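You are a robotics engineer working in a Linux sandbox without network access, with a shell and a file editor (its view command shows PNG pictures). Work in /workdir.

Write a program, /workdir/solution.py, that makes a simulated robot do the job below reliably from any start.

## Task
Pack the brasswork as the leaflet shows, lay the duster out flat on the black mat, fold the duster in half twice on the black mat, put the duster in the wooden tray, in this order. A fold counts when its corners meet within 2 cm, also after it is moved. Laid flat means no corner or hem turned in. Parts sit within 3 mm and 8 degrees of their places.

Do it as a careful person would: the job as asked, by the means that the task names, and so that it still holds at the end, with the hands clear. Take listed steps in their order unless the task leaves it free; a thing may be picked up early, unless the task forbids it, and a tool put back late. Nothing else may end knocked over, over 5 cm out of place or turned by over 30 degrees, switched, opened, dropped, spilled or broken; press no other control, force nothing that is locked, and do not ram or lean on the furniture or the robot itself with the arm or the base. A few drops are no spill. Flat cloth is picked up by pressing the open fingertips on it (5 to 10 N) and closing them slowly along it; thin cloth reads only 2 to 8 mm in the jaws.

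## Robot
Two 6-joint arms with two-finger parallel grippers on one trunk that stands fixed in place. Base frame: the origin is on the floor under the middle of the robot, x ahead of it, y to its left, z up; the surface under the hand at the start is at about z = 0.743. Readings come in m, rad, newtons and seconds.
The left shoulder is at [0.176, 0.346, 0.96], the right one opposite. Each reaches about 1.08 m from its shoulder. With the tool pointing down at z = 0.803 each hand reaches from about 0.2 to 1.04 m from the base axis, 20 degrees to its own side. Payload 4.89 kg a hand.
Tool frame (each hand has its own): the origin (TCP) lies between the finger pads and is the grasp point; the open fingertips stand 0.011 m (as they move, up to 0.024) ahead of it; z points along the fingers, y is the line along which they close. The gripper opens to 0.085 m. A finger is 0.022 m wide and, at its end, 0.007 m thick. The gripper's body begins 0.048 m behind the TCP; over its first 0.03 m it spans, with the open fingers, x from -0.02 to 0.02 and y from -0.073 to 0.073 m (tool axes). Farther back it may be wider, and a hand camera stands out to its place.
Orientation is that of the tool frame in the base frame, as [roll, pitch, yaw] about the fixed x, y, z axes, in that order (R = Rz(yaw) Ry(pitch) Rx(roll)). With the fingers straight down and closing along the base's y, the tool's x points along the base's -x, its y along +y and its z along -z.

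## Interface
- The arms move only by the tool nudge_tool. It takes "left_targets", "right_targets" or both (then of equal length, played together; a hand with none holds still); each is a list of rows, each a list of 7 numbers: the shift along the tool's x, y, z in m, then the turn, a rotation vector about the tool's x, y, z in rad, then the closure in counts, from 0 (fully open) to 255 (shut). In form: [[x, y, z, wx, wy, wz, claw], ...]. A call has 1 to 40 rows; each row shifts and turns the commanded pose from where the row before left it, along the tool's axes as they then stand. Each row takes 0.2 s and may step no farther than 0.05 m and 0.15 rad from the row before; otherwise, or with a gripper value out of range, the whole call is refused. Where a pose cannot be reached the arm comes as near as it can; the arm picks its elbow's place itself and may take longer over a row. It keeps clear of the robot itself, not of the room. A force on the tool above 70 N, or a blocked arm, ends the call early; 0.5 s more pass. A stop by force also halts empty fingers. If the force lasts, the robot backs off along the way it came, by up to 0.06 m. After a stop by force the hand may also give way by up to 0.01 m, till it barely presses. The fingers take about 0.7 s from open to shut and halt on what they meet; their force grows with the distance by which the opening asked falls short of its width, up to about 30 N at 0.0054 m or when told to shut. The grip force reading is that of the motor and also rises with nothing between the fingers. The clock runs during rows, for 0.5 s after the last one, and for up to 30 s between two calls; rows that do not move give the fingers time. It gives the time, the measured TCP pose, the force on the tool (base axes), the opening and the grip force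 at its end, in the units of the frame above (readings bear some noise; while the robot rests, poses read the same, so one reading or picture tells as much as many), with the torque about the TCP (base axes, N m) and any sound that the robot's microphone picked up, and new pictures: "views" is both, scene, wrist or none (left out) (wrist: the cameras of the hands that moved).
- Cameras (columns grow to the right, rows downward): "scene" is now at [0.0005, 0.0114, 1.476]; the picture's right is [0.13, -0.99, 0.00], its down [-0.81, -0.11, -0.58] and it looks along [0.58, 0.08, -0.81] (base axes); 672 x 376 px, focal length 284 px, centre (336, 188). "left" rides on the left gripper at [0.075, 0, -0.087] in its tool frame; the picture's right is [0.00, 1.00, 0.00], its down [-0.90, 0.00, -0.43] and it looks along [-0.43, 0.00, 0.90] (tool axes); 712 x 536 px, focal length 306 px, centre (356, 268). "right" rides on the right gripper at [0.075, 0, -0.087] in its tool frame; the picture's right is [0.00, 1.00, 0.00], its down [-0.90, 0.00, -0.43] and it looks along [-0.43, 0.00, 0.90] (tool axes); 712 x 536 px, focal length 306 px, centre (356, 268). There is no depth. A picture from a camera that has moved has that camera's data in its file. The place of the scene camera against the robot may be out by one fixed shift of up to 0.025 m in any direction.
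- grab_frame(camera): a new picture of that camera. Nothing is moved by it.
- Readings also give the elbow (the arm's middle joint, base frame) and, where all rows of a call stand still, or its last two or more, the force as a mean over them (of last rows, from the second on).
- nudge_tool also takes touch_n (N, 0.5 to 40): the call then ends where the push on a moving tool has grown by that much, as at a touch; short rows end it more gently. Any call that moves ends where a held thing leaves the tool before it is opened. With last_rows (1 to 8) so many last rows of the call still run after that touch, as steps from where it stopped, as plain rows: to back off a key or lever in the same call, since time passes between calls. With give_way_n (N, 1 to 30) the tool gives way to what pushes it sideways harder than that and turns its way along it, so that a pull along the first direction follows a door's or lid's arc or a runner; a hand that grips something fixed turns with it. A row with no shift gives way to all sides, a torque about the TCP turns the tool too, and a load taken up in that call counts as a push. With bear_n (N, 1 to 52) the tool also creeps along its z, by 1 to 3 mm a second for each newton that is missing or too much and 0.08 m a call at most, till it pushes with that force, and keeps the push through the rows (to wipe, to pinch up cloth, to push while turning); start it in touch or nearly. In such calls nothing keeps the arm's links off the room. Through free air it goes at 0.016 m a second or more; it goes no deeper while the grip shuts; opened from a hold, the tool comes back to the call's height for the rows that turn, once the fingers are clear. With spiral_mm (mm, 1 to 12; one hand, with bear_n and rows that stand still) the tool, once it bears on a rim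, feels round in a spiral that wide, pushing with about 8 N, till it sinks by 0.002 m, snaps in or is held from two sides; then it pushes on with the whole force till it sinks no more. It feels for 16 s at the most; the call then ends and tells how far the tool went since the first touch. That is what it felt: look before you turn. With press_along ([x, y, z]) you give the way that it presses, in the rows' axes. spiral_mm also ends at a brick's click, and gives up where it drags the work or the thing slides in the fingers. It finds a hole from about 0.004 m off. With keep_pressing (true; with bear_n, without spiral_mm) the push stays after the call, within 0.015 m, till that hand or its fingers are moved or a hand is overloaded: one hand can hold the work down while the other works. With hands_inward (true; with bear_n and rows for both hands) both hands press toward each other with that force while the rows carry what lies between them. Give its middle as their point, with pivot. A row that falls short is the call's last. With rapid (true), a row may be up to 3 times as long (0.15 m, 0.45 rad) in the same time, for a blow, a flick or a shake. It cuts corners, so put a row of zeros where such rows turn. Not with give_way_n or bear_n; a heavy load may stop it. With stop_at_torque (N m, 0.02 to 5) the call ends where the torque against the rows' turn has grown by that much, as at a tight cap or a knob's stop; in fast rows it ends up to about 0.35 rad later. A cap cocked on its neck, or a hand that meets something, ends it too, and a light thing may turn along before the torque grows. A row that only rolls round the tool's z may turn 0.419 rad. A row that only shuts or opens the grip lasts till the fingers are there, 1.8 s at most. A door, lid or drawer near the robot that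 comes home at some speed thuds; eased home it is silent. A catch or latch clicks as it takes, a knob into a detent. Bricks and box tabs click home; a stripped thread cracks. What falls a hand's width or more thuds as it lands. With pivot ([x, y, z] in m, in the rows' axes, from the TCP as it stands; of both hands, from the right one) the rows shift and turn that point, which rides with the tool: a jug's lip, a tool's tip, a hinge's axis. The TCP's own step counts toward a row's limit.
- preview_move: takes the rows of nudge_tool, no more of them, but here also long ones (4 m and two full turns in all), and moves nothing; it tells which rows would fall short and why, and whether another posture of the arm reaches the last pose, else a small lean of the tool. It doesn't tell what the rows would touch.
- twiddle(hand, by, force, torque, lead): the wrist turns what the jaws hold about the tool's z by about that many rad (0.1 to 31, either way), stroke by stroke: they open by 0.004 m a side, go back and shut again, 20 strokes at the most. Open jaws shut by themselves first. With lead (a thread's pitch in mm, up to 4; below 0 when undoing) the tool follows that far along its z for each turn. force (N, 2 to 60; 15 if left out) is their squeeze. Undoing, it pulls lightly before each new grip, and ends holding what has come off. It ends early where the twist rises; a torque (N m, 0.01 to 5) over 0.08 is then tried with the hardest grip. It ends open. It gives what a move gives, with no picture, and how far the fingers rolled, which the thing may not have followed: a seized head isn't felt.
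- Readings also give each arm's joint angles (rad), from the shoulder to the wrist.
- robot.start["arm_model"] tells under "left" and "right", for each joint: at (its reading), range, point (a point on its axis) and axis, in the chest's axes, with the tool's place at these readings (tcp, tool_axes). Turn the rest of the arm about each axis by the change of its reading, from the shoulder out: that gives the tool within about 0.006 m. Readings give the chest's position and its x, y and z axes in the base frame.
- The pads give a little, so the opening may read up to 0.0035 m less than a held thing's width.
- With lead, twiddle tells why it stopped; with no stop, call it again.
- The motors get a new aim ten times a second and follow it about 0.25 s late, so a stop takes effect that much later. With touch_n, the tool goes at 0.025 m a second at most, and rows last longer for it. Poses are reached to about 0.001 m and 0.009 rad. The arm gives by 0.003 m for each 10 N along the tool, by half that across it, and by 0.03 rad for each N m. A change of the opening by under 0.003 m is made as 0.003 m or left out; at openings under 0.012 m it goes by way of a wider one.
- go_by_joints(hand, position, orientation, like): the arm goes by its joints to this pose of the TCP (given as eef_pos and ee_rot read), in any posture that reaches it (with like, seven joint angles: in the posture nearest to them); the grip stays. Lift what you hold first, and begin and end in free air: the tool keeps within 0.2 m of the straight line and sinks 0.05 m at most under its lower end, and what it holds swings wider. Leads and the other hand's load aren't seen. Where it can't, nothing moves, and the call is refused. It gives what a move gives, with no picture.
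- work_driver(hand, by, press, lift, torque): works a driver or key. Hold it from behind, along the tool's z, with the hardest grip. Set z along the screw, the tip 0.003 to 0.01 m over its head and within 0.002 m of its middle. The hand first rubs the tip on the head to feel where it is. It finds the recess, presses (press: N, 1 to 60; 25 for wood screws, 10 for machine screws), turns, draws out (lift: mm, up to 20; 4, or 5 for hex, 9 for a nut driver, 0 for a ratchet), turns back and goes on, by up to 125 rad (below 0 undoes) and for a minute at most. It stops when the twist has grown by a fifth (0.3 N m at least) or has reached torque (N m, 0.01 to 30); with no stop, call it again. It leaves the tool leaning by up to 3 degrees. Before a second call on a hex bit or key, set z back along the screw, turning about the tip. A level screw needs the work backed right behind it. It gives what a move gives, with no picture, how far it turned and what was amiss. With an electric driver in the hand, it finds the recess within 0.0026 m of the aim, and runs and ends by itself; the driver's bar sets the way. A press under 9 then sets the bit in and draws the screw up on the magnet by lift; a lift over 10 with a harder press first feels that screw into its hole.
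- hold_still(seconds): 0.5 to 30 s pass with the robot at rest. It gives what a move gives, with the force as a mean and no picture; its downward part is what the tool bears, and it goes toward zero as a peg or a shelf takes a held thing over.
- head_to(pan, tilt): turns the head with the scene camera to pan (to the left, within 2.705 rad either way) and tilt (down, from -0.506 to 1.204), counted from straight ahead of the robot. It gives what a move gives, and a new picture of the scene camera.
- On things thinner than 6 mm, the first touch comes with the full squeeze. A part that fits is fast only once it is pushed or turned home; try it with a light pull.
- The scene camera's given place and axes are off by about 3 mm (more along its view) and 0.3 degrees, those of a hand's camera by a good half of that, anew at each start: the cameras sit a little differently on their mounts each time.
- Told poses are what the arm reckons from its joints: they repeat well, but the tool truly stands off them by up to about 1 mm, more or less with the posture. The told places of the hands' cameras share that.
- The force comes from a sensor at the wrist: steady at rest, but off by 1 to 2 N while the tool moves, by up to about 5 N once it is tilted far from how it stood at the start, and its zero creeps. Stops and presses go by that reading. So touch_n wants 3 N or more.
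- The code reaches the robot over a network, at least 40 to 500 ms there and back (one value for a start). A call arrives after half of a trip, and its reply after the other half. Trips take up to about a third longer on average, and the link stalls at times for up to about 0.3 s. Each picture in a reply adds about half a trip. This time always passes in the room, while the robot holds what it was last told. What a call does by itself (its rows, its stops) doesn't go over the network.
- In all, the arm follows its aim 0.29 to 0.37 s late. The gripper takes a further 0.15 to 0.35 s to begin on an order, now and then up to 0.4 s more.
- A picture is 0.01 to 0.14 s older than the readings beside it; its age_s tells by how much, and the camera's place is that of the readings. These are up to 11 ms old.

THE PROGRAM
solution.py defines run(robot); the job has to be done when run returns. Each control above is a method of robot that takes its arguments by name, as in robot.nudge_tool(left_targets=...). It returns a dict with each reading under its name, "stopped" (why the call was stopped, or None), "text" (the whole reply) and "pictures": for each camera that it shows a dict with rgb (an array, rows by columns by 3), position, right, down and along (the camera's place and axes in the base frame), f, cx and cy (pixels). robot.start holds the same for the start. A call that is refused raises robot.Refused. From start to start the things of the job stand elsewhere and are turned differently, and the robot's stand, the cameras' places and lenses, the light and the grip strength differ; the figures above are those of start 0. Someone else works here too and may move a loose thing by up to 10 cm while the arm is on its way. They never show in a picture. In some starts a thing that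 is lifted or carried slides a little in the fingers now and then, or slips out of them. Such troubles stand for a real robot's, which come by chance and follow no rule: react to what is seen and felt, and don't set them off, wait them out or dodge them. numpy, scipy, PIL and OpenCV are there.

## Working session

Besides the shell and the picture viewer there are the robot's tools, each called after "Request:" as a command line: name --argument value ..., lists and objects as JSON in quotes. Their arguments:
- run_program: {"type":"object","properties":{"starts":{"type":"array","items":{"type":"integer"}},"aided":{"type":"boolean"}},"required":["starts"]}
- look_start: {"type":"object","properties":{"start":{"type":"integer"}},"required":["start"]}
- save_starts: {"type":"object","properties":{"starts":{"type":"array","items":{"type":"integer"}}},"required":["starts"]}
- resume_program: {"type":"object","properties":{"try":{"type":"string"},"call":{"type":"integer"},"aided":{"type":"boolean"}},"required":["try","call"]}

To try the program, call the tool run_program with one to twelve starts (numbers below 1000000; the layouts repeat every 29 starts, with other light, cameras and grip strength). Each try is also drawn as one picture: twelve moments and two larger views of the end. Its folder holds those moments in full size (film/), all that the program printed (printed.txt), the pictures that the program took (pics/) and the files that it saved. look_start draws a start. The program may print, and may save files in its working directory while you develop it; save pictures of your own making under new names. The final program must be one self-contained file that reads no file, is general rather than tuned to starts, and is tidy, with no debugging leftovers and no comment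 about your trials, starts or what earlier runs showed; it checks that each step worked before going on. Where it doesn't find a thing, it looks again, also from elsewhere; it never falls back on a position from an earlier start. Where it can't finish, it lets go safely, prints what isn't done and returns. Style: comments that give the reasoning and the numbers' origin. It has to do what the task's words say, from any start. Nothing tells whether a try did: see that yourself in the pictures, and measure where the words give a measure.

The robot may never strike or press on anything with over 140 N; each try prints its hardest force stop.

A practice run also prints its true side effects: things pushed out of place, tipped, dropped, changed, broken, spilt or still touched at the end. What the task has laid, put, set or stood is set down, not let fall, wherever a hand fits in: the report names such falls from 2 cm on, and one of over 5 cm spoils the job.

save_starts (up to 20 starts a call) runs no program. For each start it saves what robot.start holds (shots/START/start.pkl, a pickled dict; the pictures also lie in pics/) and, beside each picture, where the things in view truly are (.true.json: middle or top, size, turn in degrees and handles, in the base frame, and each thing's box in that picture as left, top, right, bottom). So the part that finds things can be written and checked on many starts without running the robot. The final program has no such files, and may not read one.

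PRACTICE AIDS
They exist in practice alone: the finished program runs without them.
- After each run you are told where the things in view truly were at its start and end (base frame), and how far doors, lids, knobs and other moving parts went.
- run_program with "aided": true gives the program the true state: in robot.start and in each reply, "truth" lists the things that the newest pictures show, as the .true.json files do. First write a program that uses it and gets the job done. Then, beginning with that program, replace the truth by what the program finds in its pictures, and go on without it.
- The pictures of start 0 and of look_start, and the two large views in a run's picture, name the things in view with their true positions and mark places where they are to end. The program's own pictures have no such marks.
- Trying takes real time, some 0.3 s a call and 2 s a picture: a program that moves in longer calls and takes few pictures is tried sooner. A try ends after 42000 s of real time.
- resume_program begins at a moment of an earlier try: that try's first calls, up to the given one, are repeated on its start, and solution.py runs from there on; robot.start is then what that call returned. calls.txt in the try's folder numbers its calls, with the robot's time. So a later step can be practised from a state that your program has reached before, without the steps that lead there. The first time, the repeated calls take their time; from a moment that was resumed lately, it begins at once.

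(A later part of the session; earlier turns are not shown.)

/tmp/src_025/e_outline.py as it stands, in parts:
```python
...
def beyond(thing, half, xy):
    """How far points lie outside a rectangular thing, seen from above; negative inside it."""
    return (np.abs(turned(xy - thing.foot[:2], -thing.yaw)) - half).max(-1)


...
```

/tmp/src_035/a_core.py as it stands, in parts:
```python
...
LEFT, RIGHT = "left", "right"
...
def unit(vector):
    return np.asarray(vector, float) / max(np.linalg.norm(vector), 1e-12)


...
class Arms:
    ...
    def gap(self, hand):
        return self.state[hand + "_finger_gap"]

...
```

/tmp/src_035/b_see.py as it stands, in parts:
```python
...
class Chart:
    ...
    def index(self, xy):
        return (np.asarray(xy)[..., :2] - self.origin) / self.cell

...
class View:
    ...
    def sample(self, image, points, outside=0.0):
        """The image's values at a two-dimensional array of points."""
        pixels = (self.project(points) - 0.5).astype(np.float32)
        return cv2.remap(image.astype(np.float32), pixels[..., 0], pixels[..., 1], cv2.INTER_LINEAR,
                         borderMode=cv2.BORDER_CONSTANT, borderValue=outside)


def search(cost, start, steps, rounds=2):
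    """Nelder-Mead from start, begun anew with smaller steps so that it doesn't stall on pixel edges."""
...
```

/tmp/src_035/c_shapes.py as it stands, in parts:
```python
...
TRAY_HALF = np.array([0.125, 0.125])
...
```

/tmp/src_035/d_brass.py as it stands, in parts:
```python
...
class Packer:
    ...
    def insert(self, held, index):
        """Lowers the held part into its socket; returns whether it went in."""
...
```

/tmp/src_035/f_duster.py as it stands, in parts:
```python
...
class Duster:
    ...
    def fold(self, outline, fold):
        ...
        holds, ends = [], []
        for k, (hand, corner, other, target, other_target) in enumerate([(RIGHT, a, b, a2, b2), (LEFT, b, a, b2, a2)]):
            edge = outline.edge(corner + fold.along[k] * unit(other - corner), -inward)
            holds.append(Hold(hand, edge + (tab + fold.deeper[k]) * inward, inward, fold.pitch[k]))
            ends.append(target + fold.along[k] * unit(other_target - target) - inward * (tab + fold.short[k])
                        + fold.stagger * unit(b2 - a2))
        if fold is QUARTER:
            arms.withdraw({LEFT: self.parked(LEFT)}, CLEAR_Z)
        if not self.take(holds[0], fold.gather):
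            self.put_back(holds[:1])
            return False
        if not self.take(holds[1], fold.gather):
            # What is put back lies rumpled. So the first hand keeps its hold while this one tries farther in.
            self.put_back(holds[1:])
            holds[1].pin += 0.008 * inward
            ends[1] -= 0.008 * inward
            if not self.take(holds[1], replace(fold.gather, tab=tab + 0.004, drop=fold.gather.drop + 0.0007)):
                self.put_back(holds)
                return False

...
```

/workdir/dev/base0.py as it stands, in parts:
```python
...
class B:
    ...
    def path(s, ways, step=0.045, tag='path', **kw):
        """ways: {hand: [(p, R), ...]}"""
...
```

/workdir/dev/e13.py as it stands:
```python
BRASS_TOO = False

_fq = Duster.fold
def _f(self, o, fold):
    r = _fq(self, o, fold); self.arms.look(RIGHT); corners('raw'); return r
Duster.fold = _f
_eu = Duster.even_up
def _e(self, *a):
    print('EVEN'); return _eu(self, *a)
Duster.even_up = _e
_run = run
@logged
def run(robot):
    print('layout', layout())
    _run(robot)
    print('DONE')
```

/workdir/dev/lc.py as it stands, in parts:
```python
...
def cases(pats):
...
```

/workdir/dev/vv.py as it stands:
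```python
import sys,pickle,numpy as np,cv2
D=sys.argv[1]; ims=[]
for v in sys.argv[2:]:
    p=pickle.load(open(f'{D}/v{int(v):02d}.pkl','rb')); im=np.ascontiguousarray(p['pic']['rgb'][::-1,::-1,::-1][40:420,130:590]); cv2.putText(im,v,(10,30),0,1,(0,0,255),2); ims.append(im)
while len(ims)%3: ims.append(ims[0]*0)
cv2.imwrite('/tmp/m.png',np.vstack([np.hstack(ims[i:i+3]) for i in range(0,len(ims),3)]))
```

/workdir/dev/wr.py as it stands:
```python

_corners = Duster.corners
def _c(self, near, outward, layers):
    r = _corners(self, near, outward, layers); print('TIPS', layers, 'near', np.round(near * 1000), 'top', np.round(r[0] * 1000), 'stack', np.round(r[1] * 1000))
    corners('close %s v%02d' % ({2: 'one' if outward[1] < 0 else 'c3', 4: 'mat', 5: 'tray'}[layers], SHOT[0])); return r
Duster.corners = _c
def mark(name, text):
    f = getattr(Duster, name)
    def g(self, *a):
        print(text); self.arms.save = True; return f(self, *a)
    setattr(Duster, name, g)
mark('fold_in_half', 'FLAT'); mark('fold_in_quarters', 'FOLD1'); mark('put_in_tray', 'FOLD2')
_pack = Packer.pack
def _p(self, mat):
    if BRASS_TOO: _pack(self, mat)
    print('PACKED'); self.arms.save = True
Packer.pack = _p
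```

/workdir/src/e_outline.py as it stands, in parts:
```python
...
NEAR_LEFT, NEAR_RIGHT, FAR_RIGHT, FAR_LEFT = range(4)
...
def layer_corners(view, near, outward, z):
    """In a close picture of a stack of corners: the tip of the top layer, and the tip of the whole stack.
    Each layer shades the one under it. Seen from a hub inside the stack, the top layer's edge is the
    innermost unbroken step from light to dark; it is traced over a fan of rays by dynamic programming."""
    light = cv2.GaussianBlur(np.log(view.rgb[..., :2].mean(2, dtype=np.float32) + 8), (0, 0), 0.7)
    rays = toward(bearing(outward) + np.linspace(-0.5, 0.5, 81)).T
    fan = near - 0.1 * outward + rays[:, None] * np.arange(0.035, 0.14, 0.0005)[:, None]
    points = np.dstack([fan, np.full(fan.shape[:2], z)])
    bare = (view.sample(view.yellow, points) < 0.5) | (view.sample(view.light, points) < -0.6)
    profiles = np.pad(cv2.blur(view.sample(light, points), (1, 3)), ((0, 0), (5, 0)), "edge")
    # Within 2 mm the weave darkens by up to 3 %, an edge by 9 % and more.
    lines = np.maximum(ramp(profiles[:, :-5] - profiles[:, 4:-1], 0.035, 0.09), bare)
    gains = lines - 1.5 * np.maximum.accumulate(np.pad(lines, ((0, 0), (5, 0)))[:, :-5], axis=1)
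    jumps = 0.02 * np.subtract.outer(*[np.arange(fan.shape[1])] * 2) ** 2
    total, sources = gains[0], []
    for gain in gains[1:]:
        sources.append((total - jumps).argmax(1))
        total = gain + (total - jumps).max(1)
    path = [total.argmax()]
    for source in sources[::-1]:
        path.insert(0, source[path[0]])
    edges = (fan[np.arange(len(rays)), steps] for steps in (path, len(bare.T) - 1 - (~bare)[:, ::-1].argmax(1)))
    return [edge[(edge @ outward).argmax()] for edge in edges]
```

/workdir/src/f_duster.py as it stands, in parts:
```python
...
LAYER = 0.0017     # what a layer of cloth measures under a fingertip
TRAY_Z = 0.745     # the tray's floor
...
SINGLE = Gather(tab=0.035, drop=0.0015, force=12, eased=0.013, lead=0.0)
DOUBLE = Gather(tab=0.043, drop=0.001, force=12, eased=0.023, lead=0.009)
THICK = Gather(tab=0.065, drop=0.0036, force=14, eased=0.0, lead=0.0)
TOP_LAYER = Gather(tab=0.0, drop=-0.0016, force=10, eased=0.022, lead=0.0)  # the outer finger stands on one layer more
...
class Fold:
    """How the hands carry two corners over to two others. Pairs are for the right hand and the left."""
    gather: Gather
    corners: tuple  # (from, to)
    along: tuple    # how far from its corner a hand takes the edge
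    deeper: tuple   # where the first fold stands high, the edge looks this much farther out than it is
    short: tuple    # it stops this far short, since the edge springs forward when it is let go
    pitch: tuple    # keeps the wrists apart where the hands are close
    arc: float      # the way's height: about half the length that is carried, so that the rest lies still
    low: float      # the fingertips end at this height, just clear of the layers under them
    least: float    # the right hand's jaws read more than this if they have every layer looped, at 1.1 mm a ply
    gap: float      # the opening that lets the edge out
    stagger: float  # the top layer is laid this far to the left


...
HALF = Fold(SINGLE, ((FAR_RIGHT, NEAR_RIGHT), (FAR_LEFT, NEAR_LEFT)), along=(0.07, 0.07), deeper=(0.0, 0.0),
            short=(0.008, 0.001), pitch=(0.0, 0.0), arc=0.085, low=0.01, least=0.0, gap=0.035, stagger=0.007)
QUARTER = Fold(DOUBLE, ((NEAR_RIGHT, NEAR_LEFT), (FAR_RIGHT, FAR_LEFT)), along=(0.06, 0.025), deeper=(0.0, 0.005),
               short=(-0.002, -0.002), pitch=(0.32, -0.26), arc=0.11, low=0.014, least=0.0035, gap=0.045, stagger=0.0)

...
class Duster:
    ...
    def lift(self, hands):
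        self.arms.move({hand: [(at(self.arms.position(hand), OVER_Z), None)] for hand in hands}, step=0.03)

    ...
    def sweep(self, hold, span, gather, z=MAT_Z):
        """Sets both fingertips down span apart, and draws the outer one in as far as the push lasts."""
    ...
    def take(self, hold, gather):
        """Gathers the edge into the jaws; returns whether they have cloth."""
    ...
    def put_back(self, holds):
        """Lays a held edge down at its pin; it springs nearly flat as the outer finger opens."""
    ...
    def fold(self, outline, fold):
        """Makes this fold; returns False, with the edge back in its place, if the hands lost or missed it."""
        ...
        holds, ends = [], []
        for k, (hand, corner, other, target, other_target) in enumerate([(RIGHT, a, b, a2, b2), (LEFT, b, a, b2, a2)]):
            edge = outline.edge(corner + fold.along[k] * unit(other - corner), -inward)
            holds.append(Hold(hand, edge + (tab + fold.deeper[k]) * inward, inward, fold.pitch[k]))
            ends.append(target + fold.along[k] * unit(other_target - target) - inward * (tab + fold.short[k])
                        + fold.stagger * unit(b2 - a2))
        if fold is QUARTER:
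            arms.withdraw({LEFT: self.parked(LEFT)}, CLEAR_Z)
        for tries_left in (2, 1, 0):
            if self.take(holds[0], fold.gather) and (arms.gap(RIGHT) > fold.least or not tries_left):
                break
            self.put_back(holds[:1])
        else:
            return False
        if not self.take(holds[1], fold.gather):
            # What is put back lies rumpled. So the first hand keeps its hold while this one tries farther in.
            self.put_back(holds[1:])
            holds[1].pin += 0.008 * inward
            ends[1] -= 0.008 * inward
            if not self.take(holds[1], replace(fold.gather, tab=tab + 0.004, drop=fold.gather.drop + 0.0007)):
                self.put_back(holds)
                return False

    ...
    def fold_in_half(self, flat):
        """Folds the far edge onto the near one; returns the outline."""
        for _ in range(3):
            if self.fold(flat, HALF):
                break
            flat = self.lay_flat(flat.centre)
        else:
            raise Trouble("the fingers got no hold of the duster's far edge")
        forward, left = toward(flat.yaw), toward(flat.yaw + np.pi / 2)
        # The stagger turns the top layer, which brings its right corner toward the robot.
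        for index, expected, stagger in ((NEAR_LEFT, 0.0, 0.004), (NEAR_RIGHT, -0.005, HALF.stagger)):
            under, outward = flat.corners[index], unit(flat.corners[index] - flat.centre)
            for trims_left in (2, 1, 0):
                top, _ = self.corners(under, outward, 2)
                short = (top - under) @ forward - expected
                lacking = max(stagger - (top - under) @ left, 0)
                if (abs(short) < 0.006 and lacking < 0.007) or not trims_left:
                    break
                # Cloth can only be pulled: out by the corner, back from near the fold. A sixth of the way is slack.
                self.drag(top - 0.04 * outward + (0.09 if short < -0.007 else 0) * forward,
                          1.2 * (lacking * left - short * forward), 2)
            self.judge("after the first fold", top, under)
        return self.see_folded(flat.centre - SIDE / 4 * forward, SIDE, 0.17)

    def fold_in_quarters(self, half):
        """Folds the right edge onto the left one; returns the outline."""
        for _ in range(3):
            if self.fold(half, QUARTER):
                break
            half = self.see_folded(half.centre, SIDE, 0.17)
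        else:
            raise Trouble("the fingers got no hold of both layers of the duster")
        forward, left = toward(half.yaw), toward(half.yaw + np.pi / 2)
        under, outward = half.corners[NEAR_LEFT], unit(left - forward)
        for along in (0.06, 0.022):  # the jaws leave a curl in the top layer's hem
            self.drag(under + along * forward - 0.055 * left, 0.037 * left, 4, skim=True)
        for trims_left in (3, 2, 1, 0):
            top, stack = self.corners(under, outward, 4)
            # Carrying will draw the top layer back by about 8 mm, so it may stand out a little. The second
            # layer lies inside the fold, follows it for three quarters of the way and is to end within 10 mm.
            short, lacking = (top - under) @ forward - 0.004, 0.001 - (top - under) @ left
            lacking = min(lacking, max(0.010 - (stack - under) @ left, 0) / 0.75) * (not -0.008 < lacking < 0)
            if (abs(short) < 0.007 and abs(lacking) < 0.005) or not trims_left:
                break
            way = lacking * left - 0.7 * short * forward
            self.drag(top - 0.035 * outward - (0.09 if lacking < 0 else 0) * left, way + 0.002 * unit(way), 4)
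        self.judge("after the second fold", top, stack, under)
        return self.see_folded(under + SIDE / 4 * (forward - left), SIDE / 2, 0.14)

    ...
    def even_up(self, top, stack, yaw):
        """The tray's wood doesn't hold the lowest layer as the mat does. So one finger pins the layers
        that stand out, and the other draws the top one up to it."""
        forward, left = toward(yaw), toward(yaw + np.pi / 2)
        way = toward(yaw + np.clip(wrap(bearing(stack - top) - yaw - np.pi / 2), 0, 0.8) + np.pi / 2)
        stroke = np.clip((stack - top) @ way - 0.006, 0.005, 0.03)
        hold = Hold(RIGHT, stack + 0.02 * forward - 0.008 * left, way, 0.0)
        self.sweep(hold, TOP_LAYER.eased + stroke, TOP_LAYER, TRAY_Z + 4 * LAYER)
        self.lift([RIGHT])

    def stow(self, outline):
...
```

```bash
cd /workdir; ls -l --time-style=full-iso runs/036*/film.png runs/035*/film.png | awk '{print $7,$9}' | cut -c1-8,19-; python - <<'E'
import re,glob,numpy as np
g=lambda l:np.array([eval(x) for x in re.findall(r'\[[-\d,]+\]',l)]).astype(float)
f=lambda v:'('+','.join('%d'%round(x) for x in v)+')'
R=[]
for D in sorted(glob.glob('runs/03[456]*')):
    L=open(D+'/log.txt').read().split('\n')
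    if 'FOLD2' not in L: continue
    k=L.index('FOLD2'); B=g([l for l in L[:k] if l.startswith('DUSTER')][-1]); A=g([l for l in L[k:] if l.startswith('DUSTER')][0])
    top=re.search(r'top ([\d.]+)',[l for l in L[:k] if l.startswith('DUSTER')][-1]).group(1)
    if np.linalg.norm(B[1]-B[0])>30: continue
    t=[i for i in range(k,len(L)) if L[i].startswith('TAKE')][0]; s=[i for i in range(k,len(L)) if L[i].startswith('STOW')][0]
    gaps=[1000*float(re.findall(r'gap ([\d.]+)',l)[-1]) for l in L[t-1:s] if 'nudge' in l]
    Fs=[eval(re.search(r'F(\[.*?\])',l).group(1)) for l in L[k:t] if 'bear_n' in l]
    pos=[np.array(re.search(r'R\[\d+\] \[(.*?)\]',l).group(1).split(),float) for l in L[k:t] if 'bear_n' in l]
    d=(A-A[0])-(B-B[0])
    R.append((d[1,1],D[-3:]+' d'+''.join(f(d[i,:2]) for i in (1,2,3))+' pre'+''.join(f((B-B[0])[i,:2]) for i in (1,2))+' top '+top+' gaps '+' '.join('%.1f'%x for x in gaps[:5])+' fy '+'/'.join('%d'%F[1] for F in Fs[-3:])+' z '+'/'.join('%.1f'%(p[2]*1000-760) for p in pos[-3:])))
for r in sorted(R): print(r[1])
E
```

```text
00:00:00 runs/035_start256/film.png
00:00:00 runs/035_start257/film.png
00:00:00 runs/035_start258/film.png
00:00:00 runs/035_start259/film.png
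00:00:00 runs/035_start260/film.png
00:00:00 runs/035_start261/film.png
00:00:00 runs/035_start262/film.png
00:00:00 runs/035_start263/film.png
00:00:00 runs/035_start264/film.png
00:00:00 runs/035_start265/film.png
00:00:00 runs/035_start266/film.png
00:00:00 runs/035_start267/film.png
00:00:00 runs/036_start268/film.png
00:00:00 runs/036_start269/film.png
00:00:00 runs/036_start270/film.png
00:00:00 runs/036_start271/film.png
00:00:00 runs/036_start272/film.png
00:00:00 runs/036_start273/film.png
00:00:00 runs/036_start274/film.png
00:00:00 runs/036_start275/film.png
00:00:00 runs/036_start276/film.png
00:00:00 runs/036_start277/film.png
00:00:00 runs/036_start278/film.png
00:00:00 runs/036_start279/film.png
267 d(-6,-26)(-5,-13)(-1,-12) pre(9,6)(11,15) top 0.786 gaps 10.9 9.5 9.5 9.5 9.5 fy 0/-10/-7 z -1.8/7.4/8.8
258 d(-7,-18)(-1,-6)(-2,-5) pre(8,0)(2,4) top 0.772 gaps 11.5 11.3 11.3 11.3 11.3 fy -1/-9/-10 z -2.1/6.9/9.0
263 d(0,-18)(0,-9)(0,-7) pre(7,6)(2,7) top 0.784 gaps 11.5 10.9 10.9 10.9 10.9 fy -1/-12/-10 z -1.4/7.1/9.0
264 d(-4,-18)(-3,-8)(-3,-6) pre(1,6)(-1,6) top 0.773 gaps 9.9 8.4 8.4 8.4 8.7 fy -2/-12/-10 z -0.8/7.6/9.1
248 d(-1,-14)(1,-4)(0,-1) pre(4,0)(-1,3) top 0.778 gaps 10.6 9.9 9.9 9.9 9.9 fy -3/-13/-11 z -1.0/7.4/9.1
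255 d(-5,-13)(0,-3)(1,-3) pre(7,2)(1,5) top 0.778 gaps 10.1 9.5 9.5 9.5 9.2 fy -3/-12/-10 z -1.0/7.0/8.6
256 d(-1,-13)(0,-6)(0,-3) pre(1,4)(-3,8) top 0.771 gaps 11.2 6.6 6.6 6.6 6.3 fy -4/-12/-10 z -1.3/7.4/9.4
278 d(-8,-13)(-3,-3)(-2,-6) pre(6,6)(-1,11) top 0.782 gaps 11.2 10.9 10.9 10.9 10.9 fy -2/-12/-10 z -0.9/7.5/9.6
246 d(-3,-12)(1,0)(0,-3) pre(-1,8)(-6,11) top 0.778 gaps 10.5 9.6 9.6 9.6 9.9 fy -3/-15/-12 z -1.1/7.0/8.4
252 d(-2,-12)(1,-1)(2,-1) pre(3,2)(-4,5) top 0.778 gaps 11.2 10.8 10.8 10.4 10.4 fy -4/-13/-9 z -1.6/6.9/9.0
250 d(-8,-11)(-2,-3)(-1,-8) pre(2,1)(-3,5) top 0.781 gaps 8.4 5.6 5.3 5.3 5.3 fy -3/-13/-6 z -1.3/7.2/8.6
268 d(0,-11)(1,-1)(2,-1) pre(2,0)(-2,2) top 0.782 gaps 9.1 9.1 9.1 9.1 8.8 fy 0/-11/-9 z -1.0/7.3/8.9
279 d(4,-11)(-2,-5)(2,-4) pre(4,0)(0,3) top 0.782 gaps 10.5 9.9 10.5 10.5 9.9 fy -3/-13/-10 z -1.7/7.0/9.2
257 d(1,-10)(-4,-4)(1,-3) pre(5,6)(1,10) top 0.773 gaps 10.4 6.8 6.8 6.8 5.2 fy -3/-10/-9 z -1.3/7.5/9.0
260 d(-1,-9)(-3,-5)(0,-2) pre(6,7)(0,13) top 0.781 gaps 10.8 9.6 9.6 9.6 9.6 fy -2/-12/-5 z -1.2/6.9/9.0
259 d(-5,-8)(-4,-1)(-3,2) pre(5,4)(-1,6) top 0.781 gaps 7.2 6.4 6.0 6.0 5.2 fy -2/-6/-8 z -0.9/7.2/8.5
261 d(0,-8)(-3,-2)(0,-1) pre(3,2)(-1,6) top 0.784 gaps 9.9 9.1 8.8 8.8 8.8 fy -1/-11/-9 z -1.2/7.1/8.9
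245 d(-2,-3)(1,3)(1,0) pre(7,5)(4,9) top 0.775 gaps 10.2 4.5 4.5 4.5 4.5 fy -4/-11/-10 z -0.7/7.3/9.1
262 d(-2,-1)(0,4)(-2,0) pre(2,2)(-3,7) top 0.775 gaps 6.1 5.1 5.1 5.1 5.1 fy -3/-2/-9 z -1.1/6.5/8.1
266 d(-7,-1)(-9,3)(0,4) pre(5,-6)(3,9) top 0.776 gaps 12.8 4.9 4.3 4.3 4.3 fy -1/-12/-9 z -1.7/7.2/9.1
244 d(10,0)(10,11)(5,4) pre(-9,12)(-26,17) top 0.772 gaps 10.1 7.6 7.2 7.2 7.2 fy -1/-13/-10 z -1.3/6.8/8.3
276 d(1,1)(1,16)(-1,1) pre(3,2)(-7,-20) top 0.781 gaps 6.8 6.4 6.0 6.0 6.0 fy -2/-7/-10 z -1.5/7.0/8.0
275 d(6,2)(1,5)(1,2) pre(8,7)(-2,5) top 0.777 gaps 6.5 5.8 5.0 5.0 5.0 fy -2/-2/-10 z -1.2/6.8/8.6
271 d(5,3)(1,9)(3,3) pre(13,13)(-2,7) top 0.777 gaps 11.5 10.9 10.9 10.9 10.9 fy -1/-13/-9 z -1.5/6.8/8.9
249 d(1,4)(0,7)(2,4) pre(-3,3)(-7,-5) top 0.782 gaps 11.2 8.9 8.9 8.9 6.3 fy -4/-4/-12 z -2.1/6.4/8.1
251 d(-1,6)(-2,9)(-1,5) pre(2,5)(-2,7) top 0.777 gaps 6.8 6.1 4.7 4.7 4.7 fy -4/-12/-10 z -1.3/7.2/8.3
274 d(7,12)(-2,7)(0,1) pre(5,6)(1,10) top 0.772 gaps 10.8 10.8 10.8 10.8 10.8 fy -2/-14/-4 z -1.5/6.6/8.8
272 d(10,13)(5,12)(6,7) pre(3,4)(-6,6) top 0.778 gaps 7.2 6.0 6.0 6.0 6.0 fy -2/-10/-10 z -1.3/7.3/8.5
253 d(-1,15)(2,15)(0,5) pre(-2,-3)(1,14) top 0.778 gaps 6.7 4.7 4.7 4.7 4.7 fy -5/-14/-11 z -1.4/7.3/8.0
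```

```bash
cd /workdir && grep -nE "close tray|EVEN|STOP" runs/036_start272/log.txt | cut -c1-220; v=$(grep -m1 "close tray" runs/036_start272/log.txt | awk '{print substr($4,2)}'); python dev/vv.py runs/036_start272 $v $((10#$v+1))
```

```text
245:DUSTER close tray v19 [467,-312,746] [480,-295,758] [466,-294,751] [472,-303,747] top 0.78 open 0.25 MISS 03:10 12:16 01:25 23:12 max 25
246:EVEN
247:  #183 nudge_tool  R[15] [ 0.491  -0.2937  0.7891] F[-1.0, -0.1, 3.4] gap 0.0524 t=347.6 STOP: stopped in row 15 (right hand): the force on the tool passed its limit at 70 N (the readings are from after th
253:DUSTER close tray v20 [467,-312,746] [480,-295,758] [466,-294,751] [472,-303,747] top 0.78 open 0.25 MISS 03:10 12:16 01:25 23:12 max 25
267:DUSTER close tray v21 [467,-312,746] [479,-295,756] [466,-294,751] [472,-303,747] top 0.78 open 0.25 MISS 03:10 12:14 01:23 23:12 max 23
281:DUSTER close tray v22 [467,-312,746] [480,-294,756] [466,-294,751] [472,-303,747] top 0.78 open 0.25 MISS 03:10 12:15 01:24 23:12 max 24
```

View /tmp/m.png

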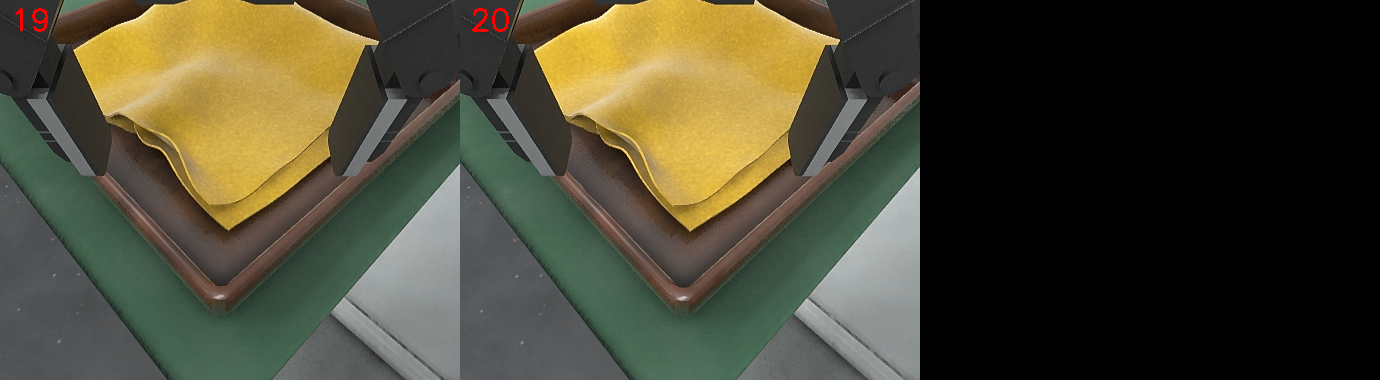

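```bash
cd /workdir && python - <<'E'
p='src/e_outline.py'; s=open(p).read()
old='''    bare = (view.sample(view.yellow, points) < 0.5) | (view.sample(view.light, points) < -0.6)
'''
new='''    bare = (view.sample(view.yellow, points) < 0.5) | (view.sample(view.light, points) < -0.6)
    # Beyond 8 mm without cloth, yellow is only its mirror image in the tray's varnish.
    bare |= np.maximum.accumulate(cv2.erode(bare.astype(np.uint8), np.ones((1, 17))), axis=1) > 0
'''
assert old in s; s=s.replace(old,new); open(p,'w').write(s)
p='src/f_duster.py'; s=open(p).read()
def rep(a,b):
    global s
    assert a in s,a; s=s.replace(a,b)
rep("eased=0.023, lead=0.009)","eased=0.023, lead=0.007)")
rep('''        for tries_left in (2, 1, 0):
            if self.take(holds[0], fold.gather) and (arms.gap(RIGHT) > fold.least or not tries_left):
                break
            self.put_back(holds[:1])
        else:
            return False
''','''        if not self.take(holds[0], fold.gather):
            self.put_back(holds[:1])
            return False
''')
rep('''    least: float    # the right hand's jaws read more than this if they have every layer looped, at 1.1 mm a ply
''','')
rep("least=0.0, ",""); rep("least=0.0035, ","")
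rep("((NEAR_LEFT, 0.0, 0.004)","((NEAR_LEFT, 0.001, 0.004)")
rep('''            # Carrying will draw the top layer back by about 8 mm, so it may stand out a little. The second
            # layer lies inside the fold, follows it for three quarters of the way and is to end within 10 mm.
            short, lacking = (top - under) @ forward - 0.004, 0.001 - (top - under) @ left
            lacking = min(lacking, max(0.010 - (stack - under) @ left, 0) / 0.75) * (not -0.008 < lacking < 0)
''','''            # The top corner stands a little high, and so looks 4 mm farther in than it is. The second layer
            # lies inside the fold, follows it for three quarters of the way and is to end within 8 mm.
            short, lacking = (top - under) @ forward - 0.004, -0.003 - (top - under) @ left
            lacking = min(lacking, max(0.008 - (stack - under) @ left, 0) / 0.75) * (not -0.008 < lacking < 0)
''')
rep('''        self.sweep(hold, TOP_LAYER.eased + stroke, TOP_LAYER, TRAY_Z + 4 * LAYER)
        self.lift([RIGHT])
''','''        if beyond(self.tray, TRAY_HALF, hold.pin) < -0.022:  # else the finger would land on the rim
            self.sweep(hold, TOP_LAYER.eased + stroke, TOP_LAYER, TRAY_Z + 4 * LAYER)
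            self.lift([RIGHT])
''')
open(p,'w').write(s)
E
awk 'length>120{print FILENAME": "FNR}' src/*.py; grep -n "TRAY_HALF =\|MAT_HALF =" src/*; grep -n "def beyond" -A6 src/*; dev/build.sh && python - <<'E'
import sys; sys.path.insert(0,'dev'); sys.path.insert(0,'.')
import numpy as np, solution as S, re
from lc import cases
E=[]
for n,vv,tag,view,near,C,t,layers,top in cases(['runs/03[456]*']):
    if n in('244','265','277'): continue
    o=S.unit(view.axes[1][:2]); o=o*np.sign(o@(view.eye[:2]-near)); z=S.MAT_Z+layers*S.LAYER
    a,b=S.layer_corners(view,near,o,z); k=(C[:,:2]@o).argmax() if layers>2 else None
    if layers>2:
        E.append(np.r_[(a-C[t,:2]),(b@o-C[k,:2]@o)]*1000)
        if abs(E[-1][2])>5: print(n,vv,tag,E[-1].round())
E=np.array(E); print(len(E),np.median(E,0).round(1),E.std(0).round(1))
E
python - <<'E'
import re,glob,numpy as np
for D in sorted(glob.glob('/workdir/runs/03[456]*')):
    L=open(D+'/log.txt').read().split('\n')
    tr=[l for l in L if l.startswith('LOCATE') and 'tray' in l]
    k=[i for i,l in enumerate(L) if l=='EVEN']
    if k and tr:
        st=np.array(re.findall(r'\[(.*?)\]',L[k[0]-2])[2].split(),float); print(D[-3:],st,tr[-1][:90])
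E
```

```text
src/c_shapes.py:63:MAT_HALF = np.array([0.210, 0.280])
src/c_shapes.py:65:TRAY_HALF = np.array([0.125, 0.125])
src/c_shapes.py:128:def beyond(thing, half, xy):
src/c_shapes.py-129-    """How far points lie outside a rectangular thing, seen from above; negative inside it."""
src/c_shapes.py-130-    return (np.abs(turned(xy - thing.foot[:2], -thing.yaw)) - half).max(-1)
src/c_shapes.py-131-
src/c_shapes.py-132-
src/c_shapes.py-133-def paint(view, things, image, corner=0.0, zoom=1, only=None):
src/c_shapes.py-134-    """Paints the things' stuffs (or only this one value) into a window of the picture."""
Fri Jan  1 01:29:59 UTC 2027
140 [ 1.8 -2.8  1.1] [1.9 3.  1.6]
244 [ 428. -229.] LOCATE wooden tray [ 0.5098 -0.3345  0.74  ] yaw -0.037 m 0.97 (err mm [-0.2  1.5  0. ] ti
245 [ 464. -298.] LOCATE wooden tray [ 0.556  -0.4003  0.74  ] yaw -0.064 m 0.99 (err mm [-2.  -0.3  0. ] ti
246 [ 370. -227.] LOCATE wooden tray [ 0.4554 -0.3264  0.74  ] yaw 0.011 m 0.98 (err mm [-0.6 -1.4  0. ] til
248 [ 435. -323.] LOCATE wooden tray [ 0.5199 -0.4194  0.74  ] yaw 0.004 m 0.97 (err mm [-0.1  0.6  0. ] til
250 [ 429. -235.] LOCATE wooden tray [ 0.5207 -0.3203  0.74  ] yaw -0.004 m 0.97 (err mm [ 0.7 -0.3  0. ] ti
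252 [ 471. -283.] LOCATE wooden tray [ 0.5665 -0.3723  0.74  ] yaw 0.002 m 0.98 (err mm [-3.5 -2.3  0. ] til
253 [ 381. -294.] LOCATE wooden tray [ 0.4642 -0.3917  0.74  ] yaw 0.012 m 0.99 (err mm [-1.8  0.3  0. ] til
254 [ 409. -240.] LOCATE wooden tray [ 0.5074 -0.3494  0.74  ] yaw 0.030 m 0.98 (err mm [-0.6  0.6  0. ] til
255 [ 530. -225.] LOCATE wooden tray [ 0.6209 -0.3192  0.74  ] yaw 0.000 m 0.96 (err mm [0.9 0.8 0. ] tilt 0
258 [ 323. -220.] LOCATE wooden tray [ 0.4176 -0.3177  0.74  ] yaw -0.001 m 0.98 (err mm [-2.4  2.3  0. ] ti
262 [ 472. -252.] LOCATE wooden tray [ 0.5724 -0.3363  0.74  ] yaw -0.001 m 0.97 (err mm [2.4 2.7 0. ] tilt 
263 [ 427. -355.] LOCATE wooden tray [ 0.5215 -0.4482  0.74  ] yaw 0.048 m 0.94 (err mm [3.5 4.8 0. ] tilt 0
265 [ 372. -225.] LOCATE wooden tray [ 0.4668 -0.3209  0.74  ] yaw -0.001 m 0.99 (err mm [-3.2 -0.9  0. ] ti
266 [ 469. -219.] LOCATE wooden tray [ 0.5722 -0.3184  0.74  ] yaw -0.002 m 0.94 (err mm [2.2 1.6 0. ] tilt 
267 [ 381. -273.] LOCATE wooden tray [ 0.4767 -0.3677  0.74  ] yaw -0.014 m 0.97 (err mm [ 3.7 -0.7  0. ] ti
268 [ 477. -305.] LOCATE wooden tray [ 0.5632 -0.4032  0.74  ] yaw -0.067 m 0.99 (err mm [ 1.2 -1.2  0. ] ti
271 [ 407. -361.] LOCATE wooden tray [ 0.5081 -0.4493  0.74  ] yaw 0.099 m 0.94 (err mm [-1.9 -1.3  0. ] til
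272 [ 453. -268.] LOCATE wooden tray [ 0.5588 -0.3849  0.74  ] yaw -0.013 m 0.99 (err mm [-1.2  3.1  0. ] ti
275 [ 366. -242.] LOCATE wooden tray [ 0.4592 -0.3246  0.74  ] yaw 0.020 m 0.99 (err mm [3.2 0.4 0. ] tilt 0
277 [ 433. -325.] LOCATE wooden tray [ 0.5246 -0.4206  0.74  ] yaw -0.006 m 0.97 (err mm [ 4.6 -0.6  0. ] ti
278 [ 413. -250.] LOCATE wooden tray [ 0.511 -0.34   0.74 ] yaw 0.075 m 0.96 (err mm [ 2. -3.  0.] tilt 0 ya
279 [ 431. -227.] LOCATE wooden tray [ 0.5218 -0.3193  0.74  ] yaw -0.000 m 0.96 (err mm [1.8 0.7 0. ] tilt 
```

```bash
cd /workdir; cat dev/build.sh; wc -l src/*.py solution.py; dev/build.sh dev/cl.py dev/wr.py dev/e13.py && timeout 500 python dev/mock.py 3 | tail -30; dev/build.sh; wc -l solution.py
```

```text
#!/bin/bash
# build.sh [experiment file]
cd /workdir
if [ -z "$1" ]; then cat src/*.py > solution.py; else cat src/*.py dev/harness.py "$@" > solution.py; fi
python -c "import ast;ast.parse(open('solution.py').read())" && python -c "import solution" && date
   236 src/a_core.py
    83 src/b_see.py
   347 src/c_shapes.py
   379 src/d_brass.py
    73 src/e_outline.py
   582 src/f_duster.py
    42 src/g_run.py
  1742 solution.py
  3484 total
DONE
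t=316.2
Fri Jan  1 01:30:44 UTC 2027
1742 solution.py
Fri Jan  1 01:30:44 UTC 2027
```

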